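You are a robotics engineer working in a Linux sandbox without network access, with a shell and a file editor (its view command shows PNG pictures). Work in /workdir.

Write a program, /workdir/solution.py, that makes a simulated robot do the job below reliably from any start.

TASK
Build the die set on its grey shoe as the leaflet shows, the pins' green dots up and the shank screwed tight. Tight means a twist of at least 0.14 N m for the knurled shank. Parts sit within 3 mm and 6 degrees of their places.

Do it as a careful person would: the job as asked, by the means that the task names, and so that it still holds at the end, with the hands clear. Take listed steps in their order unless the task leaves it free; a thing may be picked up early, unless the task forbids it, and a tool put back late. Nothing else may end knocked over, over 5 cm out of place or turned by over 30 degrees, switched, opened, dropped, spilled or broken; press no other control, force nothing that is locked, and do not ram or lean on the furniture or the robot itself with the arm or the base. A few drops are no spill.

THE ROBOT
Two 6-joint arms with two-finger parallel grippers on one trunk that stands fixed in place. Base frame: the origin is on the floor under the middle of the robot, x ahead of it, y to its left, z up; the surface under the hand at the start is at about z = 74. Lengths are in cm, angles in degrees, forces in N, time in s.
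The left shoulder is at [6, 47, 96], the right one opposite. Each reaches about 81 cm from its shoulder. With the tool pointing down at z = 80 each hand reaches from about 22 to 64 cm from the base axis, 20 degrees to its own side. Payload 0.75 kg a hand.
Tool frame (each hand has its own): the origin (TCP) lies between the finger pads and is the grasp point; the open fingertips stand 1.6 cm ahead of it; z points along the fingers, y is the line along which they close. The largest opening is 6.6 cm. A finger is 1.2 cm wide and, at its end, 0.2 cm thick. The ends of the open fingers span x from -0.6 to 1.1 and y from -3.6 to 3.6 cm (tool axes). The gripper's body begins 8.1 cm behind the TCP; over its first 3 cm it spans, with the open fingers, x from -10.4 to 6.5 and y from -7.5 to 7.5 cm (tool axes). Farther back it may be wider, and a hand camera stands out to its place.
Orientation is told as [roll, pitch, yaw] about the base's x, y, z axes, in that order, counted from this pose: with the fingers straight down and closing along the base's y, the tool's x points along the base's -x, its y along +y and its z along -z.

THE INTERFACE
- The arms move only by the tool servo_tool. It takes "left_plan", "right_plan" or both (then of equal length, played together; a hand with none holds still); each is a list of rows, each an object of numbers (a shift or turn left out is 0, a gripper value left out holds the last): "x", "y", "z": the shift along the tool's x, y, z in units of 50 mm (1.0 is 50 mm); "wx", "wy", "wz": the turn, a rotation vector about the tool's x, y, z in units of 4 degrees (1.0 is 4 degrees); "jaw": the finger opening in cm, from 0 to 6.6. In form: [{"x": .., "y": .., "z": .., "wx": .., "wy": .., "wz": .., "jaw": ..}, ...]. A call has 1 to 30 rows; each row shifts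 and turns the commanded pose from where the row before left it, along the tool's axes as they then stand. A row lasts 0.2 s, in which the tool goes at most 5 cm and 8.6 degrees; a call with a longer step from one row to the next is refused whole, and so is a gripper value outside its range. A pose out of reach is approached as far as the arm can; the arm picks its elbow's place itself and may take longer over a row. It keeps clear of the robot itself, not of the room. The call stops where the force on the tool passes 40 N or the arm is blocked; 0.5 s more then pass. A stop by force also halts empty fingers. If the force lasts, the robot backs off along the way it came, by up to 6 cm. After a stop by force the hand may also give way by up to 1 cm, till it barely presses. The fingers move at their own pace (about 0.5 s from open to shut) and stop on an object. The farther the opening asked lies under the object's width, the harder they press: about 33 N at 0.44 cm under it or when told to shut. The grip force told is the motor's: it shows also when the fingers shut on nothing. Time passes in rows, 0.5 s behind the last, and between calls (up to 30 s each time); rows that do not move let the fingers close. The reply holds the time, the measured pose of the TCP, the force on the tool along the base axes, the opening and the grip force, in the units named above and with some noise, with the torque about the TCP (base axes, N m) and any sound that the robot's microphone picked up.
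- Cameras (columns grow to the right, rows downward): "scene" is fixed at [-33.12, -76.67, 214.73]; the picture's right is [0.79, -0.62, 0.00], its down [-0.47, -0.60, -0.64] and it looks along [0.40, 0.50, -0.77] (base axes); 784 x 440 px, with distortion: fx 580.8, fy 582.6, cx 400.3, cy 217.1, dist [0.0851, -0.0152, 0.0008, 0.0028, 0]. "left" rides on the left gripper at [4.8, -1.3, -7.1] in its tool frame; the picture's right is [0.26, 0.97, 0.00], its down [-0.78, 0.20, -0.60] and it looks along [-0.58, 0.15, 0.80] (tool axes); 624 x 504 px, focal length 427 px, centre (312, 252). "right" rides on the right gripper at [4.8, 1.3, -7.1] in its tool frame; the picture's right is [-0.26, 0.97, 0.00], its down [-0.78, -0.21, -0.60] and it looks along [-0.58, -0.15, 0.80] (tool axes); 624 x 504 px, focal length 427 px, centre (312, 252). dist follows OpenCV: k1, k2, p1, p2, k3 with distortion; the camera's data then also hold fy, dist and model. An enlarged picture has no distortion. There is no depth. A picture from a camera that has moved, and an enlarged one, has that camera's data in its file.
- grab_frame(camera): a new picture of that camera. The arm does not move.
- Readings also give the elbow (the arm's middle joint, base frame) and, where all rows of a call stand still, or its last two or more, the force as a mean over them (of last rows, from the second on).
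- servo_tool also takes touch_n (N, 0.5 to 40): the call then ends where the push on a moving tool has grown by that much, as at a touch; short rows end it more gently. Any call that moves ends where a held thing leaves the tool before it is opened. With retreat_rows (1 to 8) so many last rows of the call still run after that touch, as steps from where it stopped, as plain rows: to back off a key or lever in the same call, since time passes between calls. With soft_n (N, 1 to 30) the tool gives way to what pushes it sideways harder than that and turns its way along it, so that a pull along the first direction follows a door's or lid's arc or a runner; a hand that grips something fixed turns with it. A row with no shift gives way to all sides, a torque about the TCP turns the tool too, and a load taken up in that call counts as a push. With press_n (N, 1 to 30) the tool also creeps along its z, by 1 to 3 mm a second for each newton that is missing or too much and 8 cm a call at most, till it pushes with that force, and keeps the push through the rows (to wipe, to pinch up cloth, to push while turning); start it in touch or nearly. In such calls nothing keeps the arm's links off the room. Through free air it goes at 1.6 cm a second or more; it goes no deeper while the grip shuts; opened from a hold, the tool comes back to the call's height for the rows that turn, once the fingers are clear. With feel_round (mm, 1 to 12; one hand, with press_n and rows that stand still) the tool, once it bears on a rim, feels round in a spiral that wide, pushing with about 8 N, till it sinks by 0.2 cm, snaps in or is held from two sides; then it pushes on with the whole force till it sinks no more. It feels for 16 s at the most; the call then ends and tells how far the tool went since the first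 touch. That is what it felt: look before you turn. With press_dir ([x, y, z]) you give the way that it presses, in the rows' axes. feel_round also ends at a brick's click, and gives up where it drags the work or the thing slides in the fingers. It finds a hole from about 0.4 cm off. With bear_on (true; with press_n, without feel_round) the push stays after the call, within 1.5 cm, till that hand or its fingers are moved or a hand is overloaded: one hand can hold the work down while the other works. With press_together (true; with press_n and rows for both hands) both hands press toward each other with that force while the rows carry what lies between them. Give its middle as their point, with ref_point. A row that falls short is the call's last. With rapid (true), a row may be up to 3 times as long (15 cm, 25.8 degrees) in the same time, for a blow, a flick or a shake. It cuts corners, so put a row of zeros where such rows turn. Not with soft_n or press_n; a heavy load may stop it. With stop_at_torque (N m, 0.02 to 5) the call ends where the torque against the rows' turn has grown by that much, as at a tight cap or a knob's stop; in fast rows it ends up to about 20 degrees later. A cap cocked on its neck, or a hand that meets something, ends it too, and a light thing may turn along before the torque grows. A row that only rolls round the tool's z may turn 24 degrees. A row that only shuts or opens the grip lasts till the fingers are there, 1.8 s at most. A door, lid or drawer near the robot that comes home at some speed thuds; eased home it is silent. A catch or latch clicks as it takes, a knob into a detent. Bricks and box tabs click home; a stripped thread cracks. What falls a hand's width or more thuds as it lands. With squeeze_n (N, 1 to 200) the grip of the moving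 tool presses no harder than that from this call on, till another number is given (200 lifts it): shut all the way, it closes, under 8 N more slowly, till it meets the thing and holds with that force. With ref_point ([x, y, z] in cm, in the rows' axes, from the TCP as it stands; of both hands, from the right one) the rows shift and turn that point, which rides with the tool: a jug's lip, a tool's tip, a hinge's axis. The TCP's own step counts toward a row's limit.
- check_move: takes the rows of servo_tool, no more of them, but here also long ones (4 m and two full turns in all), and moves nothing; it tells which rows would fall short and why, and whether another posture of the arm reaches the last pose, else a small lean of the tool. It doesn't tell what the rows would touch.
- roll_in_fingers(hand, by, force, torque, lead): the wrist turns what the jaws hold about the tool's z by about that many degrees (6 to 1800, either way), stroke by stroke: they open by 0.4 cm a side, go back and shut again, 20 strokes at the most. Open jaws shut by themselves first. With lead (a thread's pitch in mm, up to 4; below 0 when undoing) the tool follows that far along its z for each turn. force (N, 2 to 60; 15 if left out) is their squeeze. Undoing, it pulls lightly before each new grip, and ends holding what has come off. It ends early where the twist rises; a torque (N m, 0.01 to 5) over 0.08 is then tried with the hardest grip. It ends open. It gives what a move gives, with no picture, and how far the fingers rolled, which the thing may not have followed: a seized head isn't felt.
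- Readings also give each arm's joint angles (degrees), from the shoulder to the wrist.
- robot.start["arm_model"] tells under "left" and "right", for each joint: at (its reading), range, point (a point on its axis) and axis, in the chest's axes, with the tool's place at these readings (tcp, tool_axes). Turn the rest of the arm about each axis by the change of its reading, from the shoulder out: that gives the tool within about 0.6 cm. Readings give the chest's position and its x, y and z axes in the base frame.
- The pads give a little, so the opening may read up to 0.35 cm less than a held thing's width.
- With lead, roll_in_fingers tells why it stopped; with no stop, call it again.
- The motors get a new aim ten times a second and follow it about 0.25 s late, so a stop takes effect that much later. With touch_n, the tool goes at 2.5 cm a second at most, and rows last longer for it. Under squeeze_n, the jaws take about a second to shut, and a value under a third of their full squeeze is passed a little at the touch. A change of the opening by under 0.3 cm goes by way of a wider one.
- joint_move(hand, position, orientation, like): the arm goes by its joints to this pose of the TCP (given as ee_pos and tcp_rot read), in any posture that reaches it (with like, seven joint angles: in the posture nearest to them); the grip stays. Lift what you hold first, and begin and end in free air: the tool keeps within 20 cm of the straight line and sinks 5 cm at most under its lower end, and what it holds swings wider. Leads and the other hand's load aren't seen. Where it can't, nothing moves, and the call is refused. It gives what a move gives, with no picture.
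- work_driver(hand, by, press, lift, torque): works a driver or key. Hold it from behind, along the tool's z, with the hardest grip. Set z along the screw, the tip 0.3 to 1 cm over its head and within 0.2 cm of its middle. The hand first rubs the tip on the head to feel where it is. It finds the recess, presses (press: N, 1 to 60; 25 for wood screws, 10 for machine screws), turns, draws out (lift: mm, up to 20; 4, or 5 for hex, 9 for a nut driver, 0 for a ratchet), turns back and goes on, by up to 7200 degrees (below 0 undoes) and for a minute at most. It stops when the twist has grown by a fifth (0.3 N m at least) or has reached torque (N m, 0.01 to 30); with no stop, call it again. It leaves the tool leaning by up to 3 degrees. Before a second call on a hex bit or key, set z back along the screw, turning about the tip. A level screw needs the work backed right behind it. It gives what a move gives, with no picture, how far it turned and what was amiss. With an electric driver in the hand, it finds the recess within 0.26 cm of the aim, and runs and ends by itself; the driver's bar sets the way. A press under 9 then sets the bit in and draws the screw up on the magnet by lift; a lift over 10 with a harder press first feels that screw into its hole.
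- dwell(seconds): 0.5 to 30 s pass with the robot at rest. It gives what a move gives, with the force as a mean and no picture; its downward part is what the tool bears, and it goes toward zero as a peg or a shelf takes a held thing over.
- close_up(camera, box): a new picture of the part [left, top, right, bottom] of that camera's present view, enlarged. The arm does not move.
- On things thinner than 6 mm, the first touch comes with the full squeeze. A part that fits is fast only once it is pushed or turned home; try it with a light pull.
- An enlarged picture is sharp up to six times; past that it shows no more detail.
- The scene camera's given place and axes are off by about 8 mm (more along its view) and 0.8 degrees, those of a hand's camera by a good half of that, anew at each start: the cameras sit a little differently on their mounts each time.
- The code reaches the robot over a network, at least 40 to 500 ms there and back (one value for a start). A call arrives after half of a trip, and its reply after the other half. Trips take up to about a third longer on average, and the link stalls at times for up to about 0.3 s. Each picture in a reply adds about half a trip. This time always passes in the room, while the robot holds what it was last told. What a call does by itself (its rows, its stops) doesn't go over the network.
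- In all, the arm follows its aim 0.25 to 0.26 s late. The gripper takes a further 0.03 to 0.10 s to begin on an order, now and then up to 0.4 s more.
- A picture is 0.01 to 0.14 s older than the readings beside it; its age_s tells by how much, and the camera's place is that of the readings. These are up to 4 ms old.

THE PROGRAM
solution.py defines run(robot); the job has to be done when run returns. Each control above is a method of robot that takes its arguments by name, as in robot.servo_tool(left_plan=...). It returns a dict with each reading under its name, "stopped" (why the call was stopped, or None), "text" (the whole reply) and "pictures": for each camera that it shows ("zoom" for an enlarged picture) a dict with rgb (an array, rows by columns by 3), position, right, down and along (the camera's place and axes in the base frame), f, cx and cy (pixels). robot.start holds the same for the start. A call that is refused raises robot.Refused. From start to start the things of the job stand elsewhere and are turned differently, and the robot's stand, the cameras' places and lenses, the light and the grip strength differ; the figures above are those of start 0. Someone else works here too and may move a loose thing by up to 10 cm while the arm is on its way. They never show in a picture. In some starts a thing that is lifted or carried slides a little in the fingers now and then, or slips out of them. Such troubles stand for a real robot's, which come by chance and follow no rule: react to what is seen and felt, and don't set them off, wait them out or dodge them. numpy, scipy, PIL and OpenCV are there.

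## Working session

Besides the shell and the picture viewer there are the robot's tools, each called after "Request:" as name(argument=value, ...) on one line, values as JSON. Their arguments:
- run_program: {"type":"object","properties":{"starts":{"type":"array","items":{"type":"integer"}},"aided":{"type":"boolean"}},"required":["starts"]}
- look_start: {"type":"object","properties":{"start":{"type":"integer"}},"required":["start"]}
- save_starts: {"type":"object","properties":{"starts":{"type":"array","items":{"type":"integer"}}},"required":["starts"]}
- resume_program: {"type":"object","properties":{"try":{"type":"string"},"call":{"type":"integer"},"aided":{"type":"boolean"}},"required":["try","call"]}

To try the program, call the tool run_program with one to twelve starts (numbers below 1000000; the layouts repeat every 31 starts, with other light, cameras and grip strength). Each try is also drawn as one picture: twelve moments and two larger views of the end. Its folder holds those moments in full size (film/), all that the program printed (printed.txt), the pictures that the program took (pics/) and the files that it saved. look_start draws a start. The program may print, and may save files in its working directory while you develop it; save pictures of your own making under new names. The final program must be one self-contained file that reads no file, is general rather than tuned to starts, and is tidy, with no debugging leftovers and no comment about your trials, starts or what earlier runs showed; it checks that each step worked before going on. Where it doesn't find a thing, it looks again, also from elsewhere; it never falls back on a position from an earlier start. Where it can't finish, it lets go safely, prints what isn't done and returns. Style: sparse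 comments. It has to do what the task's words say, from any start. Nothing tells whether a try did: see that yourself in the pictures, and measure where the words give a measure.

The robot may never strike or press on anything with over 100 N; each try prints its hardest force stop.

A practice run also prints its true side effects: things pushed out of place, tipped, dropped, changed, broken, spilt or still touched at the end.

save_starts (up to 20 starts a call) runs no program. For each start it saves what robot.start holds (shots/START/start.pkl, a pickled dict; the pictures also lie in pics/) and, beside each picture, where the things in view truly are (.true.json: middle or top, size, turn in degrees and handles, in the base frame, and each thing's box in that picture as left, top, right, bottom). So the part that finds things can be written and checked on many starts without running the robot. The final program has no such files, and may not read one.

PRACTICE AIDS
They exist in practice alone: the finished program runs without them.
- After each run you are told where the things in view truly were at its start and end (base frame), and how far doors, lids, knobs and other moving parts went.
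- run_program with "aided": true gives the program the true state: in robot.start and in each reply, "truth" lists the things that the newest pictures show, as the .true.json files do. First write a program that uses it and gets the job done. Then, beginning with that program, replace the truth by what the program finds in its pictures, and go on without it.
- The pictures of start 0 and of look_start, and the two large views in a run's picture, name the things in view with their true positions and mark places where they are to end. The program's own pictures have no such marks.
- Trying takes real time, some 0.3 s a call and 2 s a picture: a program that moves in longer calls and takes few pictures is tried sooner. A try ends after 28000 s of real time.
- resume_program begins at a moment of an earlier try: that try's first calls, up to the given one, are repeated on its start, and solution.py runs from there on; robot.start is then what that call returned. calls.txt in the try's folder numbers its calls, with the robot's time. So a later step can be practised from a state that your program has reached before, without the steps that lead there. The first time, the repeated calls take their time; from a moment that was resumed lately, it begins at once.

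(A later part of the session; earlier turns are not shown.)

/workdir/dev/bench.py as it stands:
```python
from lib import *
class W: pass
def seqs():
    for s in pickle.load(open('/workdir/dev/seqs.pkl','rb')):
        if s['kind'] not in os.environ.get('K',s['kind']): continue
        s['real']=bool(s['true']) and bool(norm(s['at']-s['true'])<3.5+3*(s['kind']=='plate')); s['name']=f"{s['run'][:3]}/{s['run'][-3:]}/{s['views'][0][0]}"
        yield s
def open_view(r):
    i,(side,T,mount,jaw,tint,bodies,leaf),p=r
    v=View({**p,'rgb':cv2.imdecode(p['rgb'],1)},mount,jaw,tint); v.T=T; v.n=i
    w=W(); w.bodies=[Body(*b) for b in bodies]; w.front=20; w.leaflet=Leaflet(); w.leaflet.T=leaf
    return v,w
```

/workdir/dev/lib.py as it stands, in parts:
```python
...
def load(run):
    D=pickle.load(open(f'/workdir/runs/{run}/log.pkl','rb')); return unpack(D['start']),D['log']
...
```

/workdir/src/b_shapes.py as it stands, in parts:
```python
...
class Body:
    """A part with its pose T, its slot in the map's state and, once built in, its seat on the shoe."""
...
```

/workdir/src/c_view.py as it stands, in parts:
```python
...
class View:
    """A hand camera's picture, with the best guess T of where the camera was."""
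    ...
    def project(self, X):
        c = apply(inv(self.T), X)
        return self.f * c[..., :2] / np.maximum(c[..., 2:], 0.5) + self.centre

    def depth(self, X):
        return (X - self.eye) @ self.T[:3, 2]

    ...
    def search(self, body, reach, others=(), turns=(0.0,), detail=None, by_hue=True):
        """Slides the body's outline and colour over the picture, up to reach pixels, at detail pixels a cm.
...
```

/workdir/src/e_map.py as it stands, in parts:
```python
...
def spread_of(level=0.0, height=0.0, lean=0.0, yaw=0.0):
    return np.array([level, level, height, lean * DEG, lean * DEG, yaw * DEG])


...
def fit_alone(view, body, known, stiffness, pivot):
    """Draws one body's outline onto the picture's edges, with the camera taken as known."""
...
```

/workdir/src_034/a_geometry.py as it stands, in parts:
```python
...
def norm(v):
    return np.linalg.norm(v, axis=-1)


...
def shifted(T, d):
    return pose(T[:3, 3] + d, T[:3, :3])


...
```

View /workdir/v/a.png

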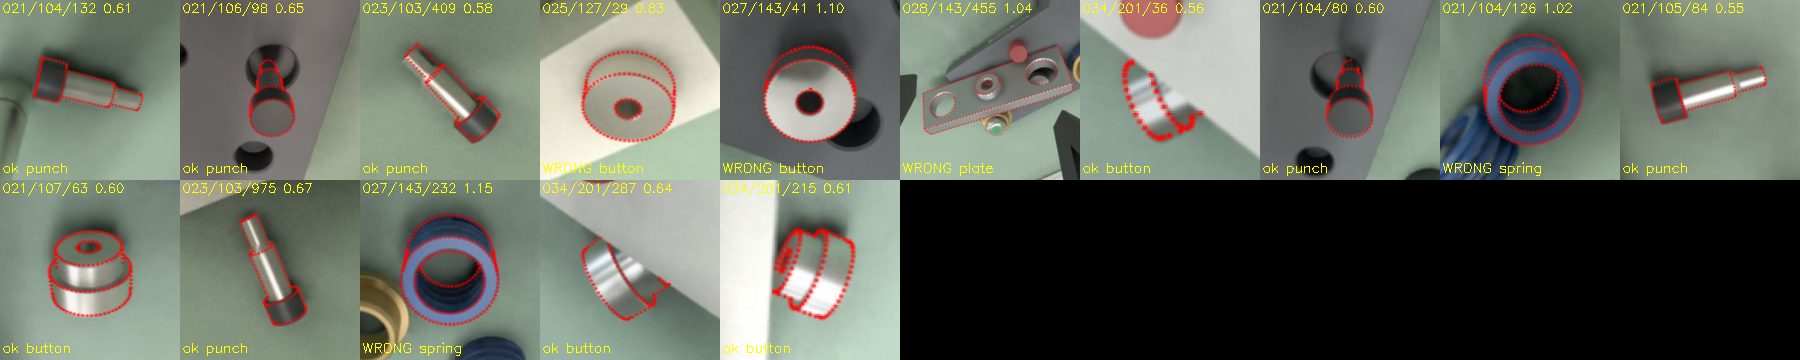

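```bash
cd /workdir; cat > dev/t_gl.py <<'E'
from bench import *
A={s['name']:res for i in (0,1) for s,res,_,_ in pickle.load(open(f'/workdir/dev/inq{i}.pkl','rb'))}
rng=np.random.default_rng(0); R=collections.defaultdict(list); g0=View.grain
def both(s,scale,by_hue=False):
    if by_hue and MIX: return [(a+b)/2 for a,b in zip(g0(s,scale,False),g0(s,scale,True))]
    return g0(s,scale,by_hue)
View.grain=both
for s in seqs():
    if not s['real'] or s['name'] not in A: continue
    for r,(T,q,_) in list(zip(s['views'],A[s['name']]))[1:]:
        b=Body(s['kind'],A[s['name']][-1][0] if '034' in s['name'] else T)
        if not b.glints: continue
        v,w=open_view(r); known=[o for o in w.bodies if not(o.kind==s['kind'] and norm(o.middle-b.middle)<3)]
        fit_alone(v,b,known,np.diag(spread_of(.3,.1,3,8)**-2.),b.middle)
        c=Body(b.kind,shifted(b.T,np.r_[rng.normal(0,.5,2),0]))
        for name,d,h,MIX in (('hue7',7,1,0),('hue12',12,1,0),('lum13',13,0,0),('lum17',17,0,0),('mix9',9,1,1),('mix13',13,1,1),('mix17',17,1,1)):
            k=v.f/v.depth(b.middle); sc,slid,_=v.search(c,2.2*k,known,detail=d,by_hue=h)
            R[s['kind'],name].append((sc,norm(v.project(c.middle)+slid-v.project(b.middle))/k))
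for k in sorted(R):
    a=np.array(R[k]); print(k,len(a),'score',np.percentile(a[:,0],[0,25,50]).round(2),'err',np.sort(a[:,1])[-4:].round(2))
E
python3 dev/t_gl.py
```

```text
('button', 'hue12') 10 score [0.17 0.32 0.38] err [0.06 0.06 0.09 0.19]
('button', 'hue7') 10 score [0.15 0.3  0.32] err [0.1  0.1  0.12 0.18]
('button', 'lum13') 10 score [0.23 0.42 0.48] err [0.05 0.07 0.09 0.25]
('button', 'lum17') 10 score [0.23 0.43 0.53] err [0.07 0.09 0.1  0.4 ]
('button', 'mix13') 10 score [0.2  0.37 0.43] err [0.05 0.05 0.05 0.25]
('button', 'mix17') 10 score [0.2  0.37 0.46] err [0.05 0.07 0.09 0.4 ]
('button', 'mix9') 10 score [0.2  0.32 0.39] err [0.08 0.09 0.11 0.18]
('pin', 'hue12') 14 score [0.3  0.4  0.45] err [0.12 0.12 0.12 0.2 ]
('pin', 'hue7') 14 score [0.37 0.45 0.48] err [0.11 0.13 0.14 0.15]
('pin', 'lum13') 14 score [0.41 0.5  0.51] err [0.32 0.36 0.36 0.39]
('pin', 'lum17') 14 score [0.38 0.48 0.5 ] err [0.26 0.31 0.34 0.45]
('pin', 'mix13') 14 score [0.29 0.42 0.45] err [0.18 0.2  0.31 0.36]
('pin', 'mix17') 14 score [0.27 0.39 0.44] err [0.1  0.26 0.27 0.34]
('pin', 'mix9') 14 score [0.31 0.44 0.46] err [0.14 0.25 0.3  0.31]
('punch', 'hue12') 9 score [0.29 0.37 0.4 ] err [0.06 0.06 0.07 0.08]
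('punch', 'hue7') 9 score [0.32 0.37 0.43] err [0.06 0.06 0.08 0.12]
('punch', 'lum13') 9 score [0.37 0.41 0.5 ] err [0.12 0.14 0.15 0.18]
('punch', 'lum17') 9 score [0.36 0.4  0.47] err [0.12 0.12 0.15 0.16]
('punch', 'mix13') 9 score [0.33 0.37 0.43] err [0.04 0.05 0.05 0.14]
('punch', 'mix17') 9 score [0.3  0.36 0.41] err [0.05 0.07 0.08 0.14]
('punch', 'mix9') 9 score [0.34 0.38 0.41] err [0.05 0.06 0.07 0.08]
```

```bash
cd /workdir; wc -l src/*; cat dev/build.py; cat dev/ed.py
```

```text
   89 src/a_geometry.py
  185 src/b_shapes.py
  219 src/c_view.py
  244 src/d_arm.py
  550 src/e_map.py
  214 src/f_plan.py
  461 src/g_job.py
 1962 total
"""build.py [experiment]: src -> solution.py; with a name, adds the dev harness and dev/<name>.py; without, drops dbg lines"""
import glob,sys,re
src='\n\n\n'.join(open(f).read().strip('\n') for f in sorted(glob.glob('/workdir/src/*.py')))+'\n'
if len(sys.argv)>1:
    src+='\n\n'+open('/workdir/dev/harness.py').read()
    for n in sys.argv[1:]:
        if n!='dev': src+='\n\n'+open(f'/workdir/dev/{n}.py').read()
else:
    src=re.sub(r'(?m)^ *dbg\(.*\n','',src); assert 'dbg' not in src and 'tru(' not in src
open('/workdir/solution.py','w').write(src); compile(src,'s','exec'); print(len(src.splitlines()),'lines')
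def sub(path,a,b,n=1):
    path='/workdir/'+(path if '.' in path else f'src/{path}.py'); s=open(path).read(); assert s.count(a)>=1,(path,a); open(path,'w').write(s.replace(a,b) if n==0 else s.replace(a,b,n))
def between(path,a,b,new):
    path='/workdir/'+(path if '.' in path else f'src/{path}.py'); s=open(path).read(); i=s.index(a); j=s.index(b,i) if b else len(s); open(path,'w').write(s[:i]+new+s[j:])
```

```bash
cd /workdir; cat src/g_job.py | head -420
```

```text
# ---------------------------------------------------------------- the job

# The leaflet's steps: the part, its seat on the shoe and the heights above it at which it has to find a way in.
STEPS = [("button", (0, ROW_Y, 1.6), (0.9,)), ("post", (0, POST_Y, 1.4), (1.1,))]
STEPS += [(kind, (x, ROW_Y, z), (entry,)) for kind, z, entry in (("pin", 0.5, 2.0), ("spring", 2.5, 5.2), ("bush", 4.7, 3.0))
          for x in (PIN_X, -PIN_X)]
STEPS += [("plate", (0, ROW_Y, 5.25), (2.45, 1.45)), ("punch", (0, ROW_Y, 3.85), (3.7,)), ("shank", (0, ROW_Y, 7.3), (1.5,))]
PITCH, SHANK_HOME, TIGHT = 0.15, 6.7, 0.2
PARK = (27, 45, 108)
SURVEY = {"left": [(26, 42), (42, 38), (42, 14), (26, 16)], "right": [(26, -24), (42, -22), (36, -6), (24, -2)]}


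class Job:
    def __init__(self, robot):
        self.robot = robot
        self.arms = [Arm(robot, "left"), Arm(robot, "right")]
        self.world = Map(self.arms)
        self.out, self.view, self.steps, self.finds = None, None, list(STEPS), []

    # -------- moving and looking

    def gets_to(self, arm, T, **options):
        """Goes up, across and down to about the pose T. Gives whether it has got there."""
        if self.out not in (None, arm):
            self.park(self.out)
        self.out = arm
        goal = arm.within_reach(arm.reading_for(T))
        for step in (4.0, 2.0, 1.0, 1.0):
            stopped = arm.send(route(self.world, arm, goal), step=step, wait=1, **options)
            self.check_hold(arm)
            if not stopped and norm(gap(arm.read, goal)[:3]) < 3:
                return True
        return False

    def travel(self, arm, T, **options):
        if not self.gets_to(arm, T, **options):
            arm.wary += 1
            raise Trouble("the arm does not get there")

    def park(self, arm):
        self.out = arm
        self.travel(arm, pose(np.array(PARK) * [1, arm.sign, 1], DOWN))
        self.out = None

    def look(self, arm, **options):
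        """Takes a picture into the map. Gives the bodies seen."""
        self.view = arm.picture()
        slid = self.world.follow_slide(self.view) if arm.held else np.zeros(6)
        seen = self.world.update(self.view, **options)
        if norm(slid[:3]) > 1.0 or norm(slid[3:]) > 10 * DEG:
            raise Trouble(f"the {arm.held.kind} has slid in the fingers")
        return seen

    def sees(self, arm, body):
        return body in self.look(arm) and quality(body) + body.fit > (0.9 if lean_of(body.T) < 0.3 else 1.1)

    def survey(self):
        views = []
        self.park(self.arms[1])
        for arm in self.arms:
            own = []
            for xy in SURVEY[arm.side]:
                self.travel(arm, pose([*xy, 104], hand_axes(-15 * DEG * arm.sign, -15 * DEG)), jaw=OPEN)
                own.append(arm.picture())
                if len(own) == 2:
                    arm.send([], wait=3, jaw=3.5)
                    self.world.set_mount(arm, [own[-1], arm.picture()])
            views += own
        self.world.draw_up(views)
        for xy in itertools.product((54, 30), (-25, 0, 22, 45)):
            if self.world.missing():
                self.look_at(np.r_[xy, TABLE], 30, 10)
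        for body in self.world.loose:
            body.checked = True

    def look_at(self, target, distance, slant, turn=0.0, **options):
        """Looks with the nearer hand that can. Gives the bodies seen, or None if neither can."""
        def effort(arm):
            return norm(target[:2] - arm.shoulder[:2]) - (12 if arm is self.out else 0)

        holding = [arm for arm in self.arms if arm.held]
        for arm in holding or sorted(self.arms, key=effort):
            T = view_pose(self.world, arm, target, distance, slant, turn)
            if T is not None and self.gets_to(arm, T, jaw=None if arm.held else OPEN):
                return self.look(arm, **options)
        return None

    def seats(self, kind):
        """The poses in which a part of that kind may sit in a hole or on a pin."""
        poses = [shoe.T @ pose(seat) for k, seat, _ in self.steps[:2] if k == kind for shoe in self.world.of("shoe")]
        return poses + self.world.holder_seats(kind)

    def examine(self, kind, at, enough):
        """Looks closely from several sides at what may be the part. Gives it if two looks agree, or else None."""
        earlier, blanks = [], 0
        for turn in (35, -35, 0, 70, -70, 15, -15):
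            if self.look_at(at, 14 + 1.2 * SHAPES[kind].span, 25, turn, enough=1) is None:
                continue
            body = identify(self.view, kind, self.view.project(at), self.world.bodies, self.seats(kind))
            dbg(' examine', kind, body.middle, lean_of(body.T) / DEG, quality(body), tru(self, body))
            if quality(body) < 0.8 * enough or norm(body.middle - at) > 4 + body.shape.span:
                blanks += 1
                if blanks > 1 + len(earlier):
                    break
                continue
            for other in earlier:
                along = body.T[:3, 2] @ other.T[:3, 2]
                alike = (abs(along) if kind == "spring" else along) > 0.97 and norm(body.middle - other.middle) < 0.9
                if alike and quality(body) + quality(other) > 2.1 * enough:
                    body.score = (body.score + other.score) / 2
                    return body
            at, earlier = body.middle, earlier + [body]
        return None

    def guesses(self, kind):
        """What may be the part in the last picture."""
        world, view = self.world, self.view
        found = [b for b in world.of(kind) if not b.checked]
        for body in found:
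            world.forget(body)
        pixels = [view.project(Body(kind, T).middle) for T in self.seats(kind) if view.shows(T[None, :3, 3])[0]]
        return found + [identify(view, kind, uv, world.bodies, self.seats(kind))
                        for uv in pixels + strangers(view, kind, world)]

    def hunt(self, kind, near, everywhere=True):
        """Looks for a missing part round the place given, then all over the bench. A doubtful find has to wait."""
        def credit(body):
            return quality(body) - 0.1 * sum(k == kind and norm(xy - body.xy) < 2.5 for k, xy in self.finds)

        world, doubtful, count = self.world, [], len(self.world.of(kind))
        spots = sorted(itertools.product((26, 42, 58), range(-32, 60, 17)), key=lambda xy: norm(xy - near))
        for slant, turn, enough in ((12, 0, 0.7), (30, -40, 0.55))[:1 + everywhere]:
            sights, tried = [(near, turn), (near, turn + 70)] + [(xy, turn) for xy in spots], []
            for xy, heading in sights if everywhere else sights[:4]:
                if self.look_at(np.r_[xy, TABLE], 30, slant, heading, enough=enough) is None:
                    continue
                if kind in BLOCKS and len(world.of(kind)) > count:
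                    return
                guesses = [] if kind in BLOCKS else self.guesses(kind)
                for guess in sorted(guesses, key=lambda b: 0.02 * norm(b.xy - near) - credit(b)):
                    if credit(guess) > 0.7 * enough and all(norm(guess.xy - p) > 2.5 for p in tried):
                        tried.append(guess.xy)
                        doubtful += filter(None, [self.examine(kind, guess.middle, enough)])
                        if doubtful and credit(doubtful[-1]) > 0.85:
                            return self.accept(doubtful[-1])
            if everywhere and doubtful and max(map(credit, doubtful)) > 2 * enough - 0.7:
                return self.accept(max(doubtful, key=credit))

    def accept(self, body):
        self.finds.append((body.kind, body.xy))
        self.world.lay(body)

    def take_stock(self, kind):
        """Finds again what has gone from its place, and gives the loose parts of that kind."""
        world = self.world
        for body in [b for b in world.loose if b.kind in GRIPS and not b.checked]:
            world.lose(body)
        for other in world.missing():
            needed = other in ("shoe", kind) and not world.of(other)
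            if other in world.missing() and (needed or other in world.lost):
                self.hunt(other, world.lost.get(other, np.array([42.0, 10.0])), needed)
                if other not in world.missing() or not needed:
                    world.lost.pop(other, None)
        return world.of(kind) if world.shoe else []

    # -------- picking and placing

    def holding_turn(self, arm, body, T, hold):
        turn = stance(self.world, arm, body, T, hold, slack=1.5)[1]
        if turn is None:
            raise Trouble(f"the {body.kind} cannot be held there")
        return turn

    def check_hold(self, arm):
        body = arm.held
        if body and arm.jaw < 0.6:
            body.T, arm.held = arm.tool @ arm.grip, None
            self.world.lose(body)
            raise Trouble(f"the {body.kind} has slipped out of the hand")

    def pick(self, arm, body, hold):
        world, grip, turn = self.world, hold.grip, self.holding_turn(arm, body, body.T, hold)
        over = body.hull[:, 2].max() - apply(body.T @ turn @ inv(grip), PAD)[2] + 0.4

        def above(height):
            return drawn_back(body.T @ turn @ inv(grip), height)

        self.travel(arm, above(over + 5), jaw=opening_at(world, arm, body, above(0), hold.width))
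        for height, doubt in ((over + 1.2, 0.4), (0.7, 0.2)):
            world.loosen(body, spread_of(doubt, yaw=2))
            if not self.sees(arm, body):
                world.lose(body)
                raise Trouble(f"the {body.kind} is not where it was")
            arm.settle(above(height), within=0.2, rise=0.35, tries=6)
        if not arm.settle(above(0), within=0.1, rise=0.1) and norm(gap(arm.tool, above(0))[:3]) > 0.3:
            arm.wary += 2
            self.back_off(arm, body, hold.width)
            raise Trouble(f"the hand does not get to the {body.kind}")
        arm.send([], wait=3, jaw=0.0)
        if not -0.45 - 0.4 * (lean_of(body.T) > 0.3) < arm.jaw - hold.width < 0.25 + 0.5 * (lean_of(body.T) > 0.3):
            self.back_off(arm, body, hold.width)
            world.lose(body)
            raise Trouble(f"the fingers did not close on the {body.kind}")
        start, arm.held, self.finds = arm.tool, body, []
        arm.grip = inv(start) @ body.T @ turn
        arm.grip[1, 3] -= apply(arm.grip, apply(inv(grip), PAD))[1]
        world.enter(body, SLIDE + spread_of(0.1, 0.1, 3, 3) * (lean_of(body.T) > DEG))
        X = np.vstack([body.hull, body.T[:3, 3]])
        caught = [h for h in np.arange(0.3, 7, 0.45) if room_for(world, X + max(0.3, h - 0.6) * UP, body).min() < 0.1]
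        for height in caught + [max(caught + [1.5]) + 2]:
            arm.edge_to(shifted(start, height * UP), arm.grip[:3, 3])
            self.check_hold(arm)
        self.look(arm)

    def put(self, arm, place, entries=()):
        """Sets the held part down at place(), threading it in at each entry's height above that."""
        body = arm.held
        turn = self.holding_turn(arm, body, place(), Hold(arm.grip, arm.jaw, False))

        def at(height):
            return shifted(place() @ turn @ inv(arm.grip), height * UP)

        def height():
            return (arm.tool @ arm.grip)[2, 3] - place()[2, 3]

        def sink(to, **options):
            stopped = arm.edge_to(at(to), arm.grip[:3, 3], touching=True, **options)
            self.check_hold(arm)
            dbg('  sink', options.get('push'), options.get('stir'), (inv(place()) @ arm.tool @ arm.grip)[:3, 3], (inv(place()) @ arm.tool @ arm.grip)[:2, 2] * 57, arm.force[2])
            return not stopped

        def lower(floor, patience):
            stuck, lowest = 0, height()
            while stuck <= patience and height() > floor + 0.15:
                z = height()
                stride = 0.45 if any(0 < entry - z < 0.6 for entry in entries) else 0.9
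                if not sink(z if stuck else max(z - stride, floor - 0.1), push=stuck and 1.5 + stuck, stir=0.3 * (stuck > 1)):
                    break
                stuck, lowest = (0, height()) if height() < lowest - 0.15 else (stuck + 1, lowest)

        def thread_in(entry, aside):
            foot = arm.grip[:3, 3]
            arm.settle(shifted(at(entry - 0.05), aside - 0.35 * arm.swoop(foot)), foot, within=0.05)
            dbg(' entry', (inv(place()) @ arm.tool @ arm.grip)[:3, 3], (inv(place()) @ arm.tool @ arm.grip)[:2, 2] * 57, arm.force[2])
            for push in (0, 1.5, 3):
                if not sink(entry - 0.3, using=SHOULDER, push=push) or height() < entry - 0.2:
                    break
            return height() < entry - 0.2

        top = max(entries, default=0.0)
        self.travel(arm, at(top + 4))
        self.look(arm)
        stops = arm.stops
        for attempt in range(8):
            arm.settle(at(top + 1.1), arm.grip[:3, 3], within=0.2, rise=0.35, tries=6)
            if norm(gap(arm.tool, at(top + 1.1))[:3]) > 1.0 or arm.stops > stops + 1:
                arm.wary += 2
                raise Trouble(f"the hand does not get there with the {body.kind}")
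            self.look(arm)
            self.check_hold(arm)
            aside = rot_z(2.4 * attempt) @ [(0.05 + 0.02 * attempt) * (attempt > 1), 0, 0]
            if all(thread_in(entry, aside) for entry in entries):
                lower(0, 3 if entries else 1)
                sink(height(), push=2.0)
                self.look(arm)
                dbg(' home', attempt, height(), lean_of(body.T) / DEG, arm.force[2], tru(self, body))
                home = height() < max(0.3, min(entries, default=0) - 0.8) and lean_of(inv(place()) @ body.T) < 6 * DEG
                if home or attempt and not entries:
                    return self.release(arm)
            for z in np.arange(height() + 0.4, top + 0.6, 0.5):
                arm.edge_to(at(z), arm.grip[:3, 3])
        raise Trouble(f"the {body.kind} does not go in")

    def release(self, arm):
        body = arm.held
        arm.edge_to(arm.tool, touching=True)
        body.T, arm.held = arm.tool @ arm.grip, None
        self.world.enter(body, spread_of(0.7, 0.7, 2, 2 if body.shape.box else 0))
        self.back_off(arm, body, arm.jaw)

    def back_off(self, arm, body, width):
        arm.send([], wait=3, jaw=opening_at(self.world, arm, body, arm.tool, width))
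        arm.edge_to(drawn_back(arm.tool, 3.5), step=1.5)

    def set_down(self, arm, T):
        body = arm.held
        self.put(arm, lambda: T)
        self.world.lay(body)
        if propped(body) > 0.3 or not self.sees(arm, body):
            self.world.lose(body)

    def empty_hands(self):
        for arm in (arm for arm in self.arms if arm.held):
            T = resting_place(self.world, arm)
            if T is None:
                arm.wary = 0.0
                raise Trouble(f"there is no room to put the {arm.held.kind} down")
            self.set_down(arm, T)

    def sits(self, body, seat, arm=None):
        """Whether the part is seen in that seat, at once from the arm given or else from elsewhere."""
        for turn in [None] * bool(arm) + [0, 50, -50]:
            seen = self.look(arm) if turn is None else self.look_at(body.middle, 17, 40, turn) or []
            if body not in self.world.loose or not self.world.shoe:
                break
            off = inv(self.world.shoe.T @ seat) @ body.T
            top = apply(off, body.shape.height * UP) - (body.shape.height + 0.1) * UP
            dbg(' sits', body in seen, top, round(lean_of(off) / DEG, 1), round(quality(body), 2), tru(self, body))
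            if body in seen and quality(body) > 0.6 and norm(top[:2]) < 0.35 and abs(top[2]) < 0.3 and lean_of(off) < 4 * DEG:
                self.world.build_in(body, seat)
                return True
        return False

    def advance(self, bodies):
        """Takes one of the parts a stage nearer to its seat. Gives the step that this completes, if any."""
        world, (kind, seat, entries) = self.world, self.steps[0]
        for step, body in itertools.product(self.steps[:2], bodies):
            there = step[0] == kind and norm(body.middle - Body(kind, world.shoe.T @ pose(step[1])).middle) < 0.9
            if there and self.sits(body, pose(step[1])):
                return step
        goal = world.shoe.T @ pose(seat)
        bodies = sorted(world.of(kind), key=lambda b: -norm(b.middle - self.arms[0].shoulder) - 30 * b.hull[:, 2].min())
        for slack, body in itertools.product((0.0, 1.0), bodies):
            carry = Planner(world, body, slack).next_carry(goal)
            if carry:
                break
        else:
            for body in bodies:
                world.lose(body)
            for arm in self.arms:
                arm.wary /= 2
            raise Trouble(f"no hand can take the {kind}")
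        dbg('=====', kind, carry.arm.side, round(np.arctan2(-carry.hold.grip[0, 2], -carry.hold.grip[2, 2]) / DEG), 'm' * carry.hold.makeshift, slack, body.xy, round(lean_of(body.T) / DEG), '->', carry.goal[:3, 3], round(lean_of(carry.goal) / DEG), round(carry.cost))
        self.pick(carry.arm, body, carry.hold)
        if carry.goal is not goal:
            return self.set_down(carry.arm, carry.goal)
        shoe = world.shoe
        self.put(carry.arm, lambda: shoe.T @ pose(seat), entries)
        return self.steps[0] if self.sits(body, pose(seat), carry.arm) else world.lose(body)

    def build_next(self):
        kind, last = self.steps[0][0], "it does not stay there"
        for arm in self.arms:
            arm.wary = 0.0
        for _ in range(12):
            try:
                self.empty_hands()
                bodies = self.take_stock(kind)
                if not bodies:
                    last = "it or the shoe is not to be found"
                    break
                done = self.advance(bodies)
                if done:
                    return self.steps.remove(done)
            except Trouble as trouble:
                dbg('TROUBLE', trouble)
                last = trouble
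        raise Trouble(f"the {kind} did not get to its place: {last}")

    # -------- screwing

    def around_shank(self, arm, roll, height=0.0):
        """The tool's pose round the knurl with the wrist rolled so far: upright, or as nearly so as the arm reaches."""
        knurl = apply(self.world.built[-1].T, (GRIPS["shank"][0][0] + height) * UP)
        for lean in np.arange(0, 15, 0.25) * DEG:
            R = hand_axes(arm.heading_to(knurl), lean)
            T = pose(knurl - TIP_Z * R[:, 2], R)
            q = arm.joints(arm.reading_for(T))
            if q[2] > 27 * DEG:
                break
        return T @ pose(0, rot_z(roll - q[5]))

    def close_in_on_shank(self, arm, roll, height):
        self.look(arm)
        T = self.around_shank(arm, roll, height)
        arm.settle(T, np.zeros(3), within=0.2 if height else 0.09, rise=0.35 if height else 0.2)
        if norm(gap(arm.tool, T)[:3] * [1, 1, 0.4]) > 0.4 + 0.3 * height:
            raise Trouble("the hand does not get to the shank")

    def stroke(self, arm, snug):
        """Grips the shank and turns it on. Gives whether it has got snug or, if it was that, tight."""
        body, width, start = self.world.built[-1], GRIPS["shank"][0][1], -(20 if snug else 130) * DEG
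        arm.roll(start - 6 * DEG - arm.joints(arm.read)[5])
        self.close_in_on_shank(arm, start, 0.0)
        if snug:
            arm.roll(4 * DEG)
            friction = arm.twist()
        arm.send([], wait=3, jaw=0.0)
        if abs(arm.jaw - width) > 0.3:
            raise Trouble("the fingers did not close on the shank")
        if snug:
            twists = [0.0]
            while len(twists) < 16 and sum(t > TIGHT for t in twists) < 3 and twists[-1] < 1.45 * TIGHT and arm.jaw > width - 0.25:
                arm.roll(3 * DEG, touching=True)
                twists.append(arm.twist() - friction)
            dbg(' twist', np.array(twists), friction, arm.jaw)
            done = np.mean(sorted(twists)[-2:]) > TIGHT
        else:
            done = bool(arm.roll(-2 * start, 9 * DEG, touching=True, stop_at_torque=0.08))
        body.seat[2, 3] = max(SHANK_HOME, body.seat[2, 3] - PITCH * (arm.joints(arm.read)[5] - start) / (2 * np.pi))
        dbg(' stroke', body.seat[2, 3], snug, done, arm.jaw, arm.reply['left_finger_force'], arm.force, tru(self, body))
        arm.send([], wait=3, jaw=width + WIDE)
        return done

    def screw_down(self, arm):
        """Turns the shank stroke by stroke till the wrist feels it tight."""
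        opening, snug = GRIPS["shank"][0][1] + WIDE, False
        self.travel(arm, self.around_shank(arm, 0, 8), jaw=opening)
        try:
            for height in (4.5, 0.5):
                self.close_in_on_shank(arm, 0, height)
            for _ in range(12):
                was_snug, snug = snug, self.stroke(arm, snug)
                if was_snug and snug:
                    return
            raise Trouble("its twist does not rise")
        finally:
            arm.send([], wait=3, jaw=opening)
            arm.edge_to(self.around_shank(arm, arm.joints(arm.read)[5], 5), step=1.5)
```

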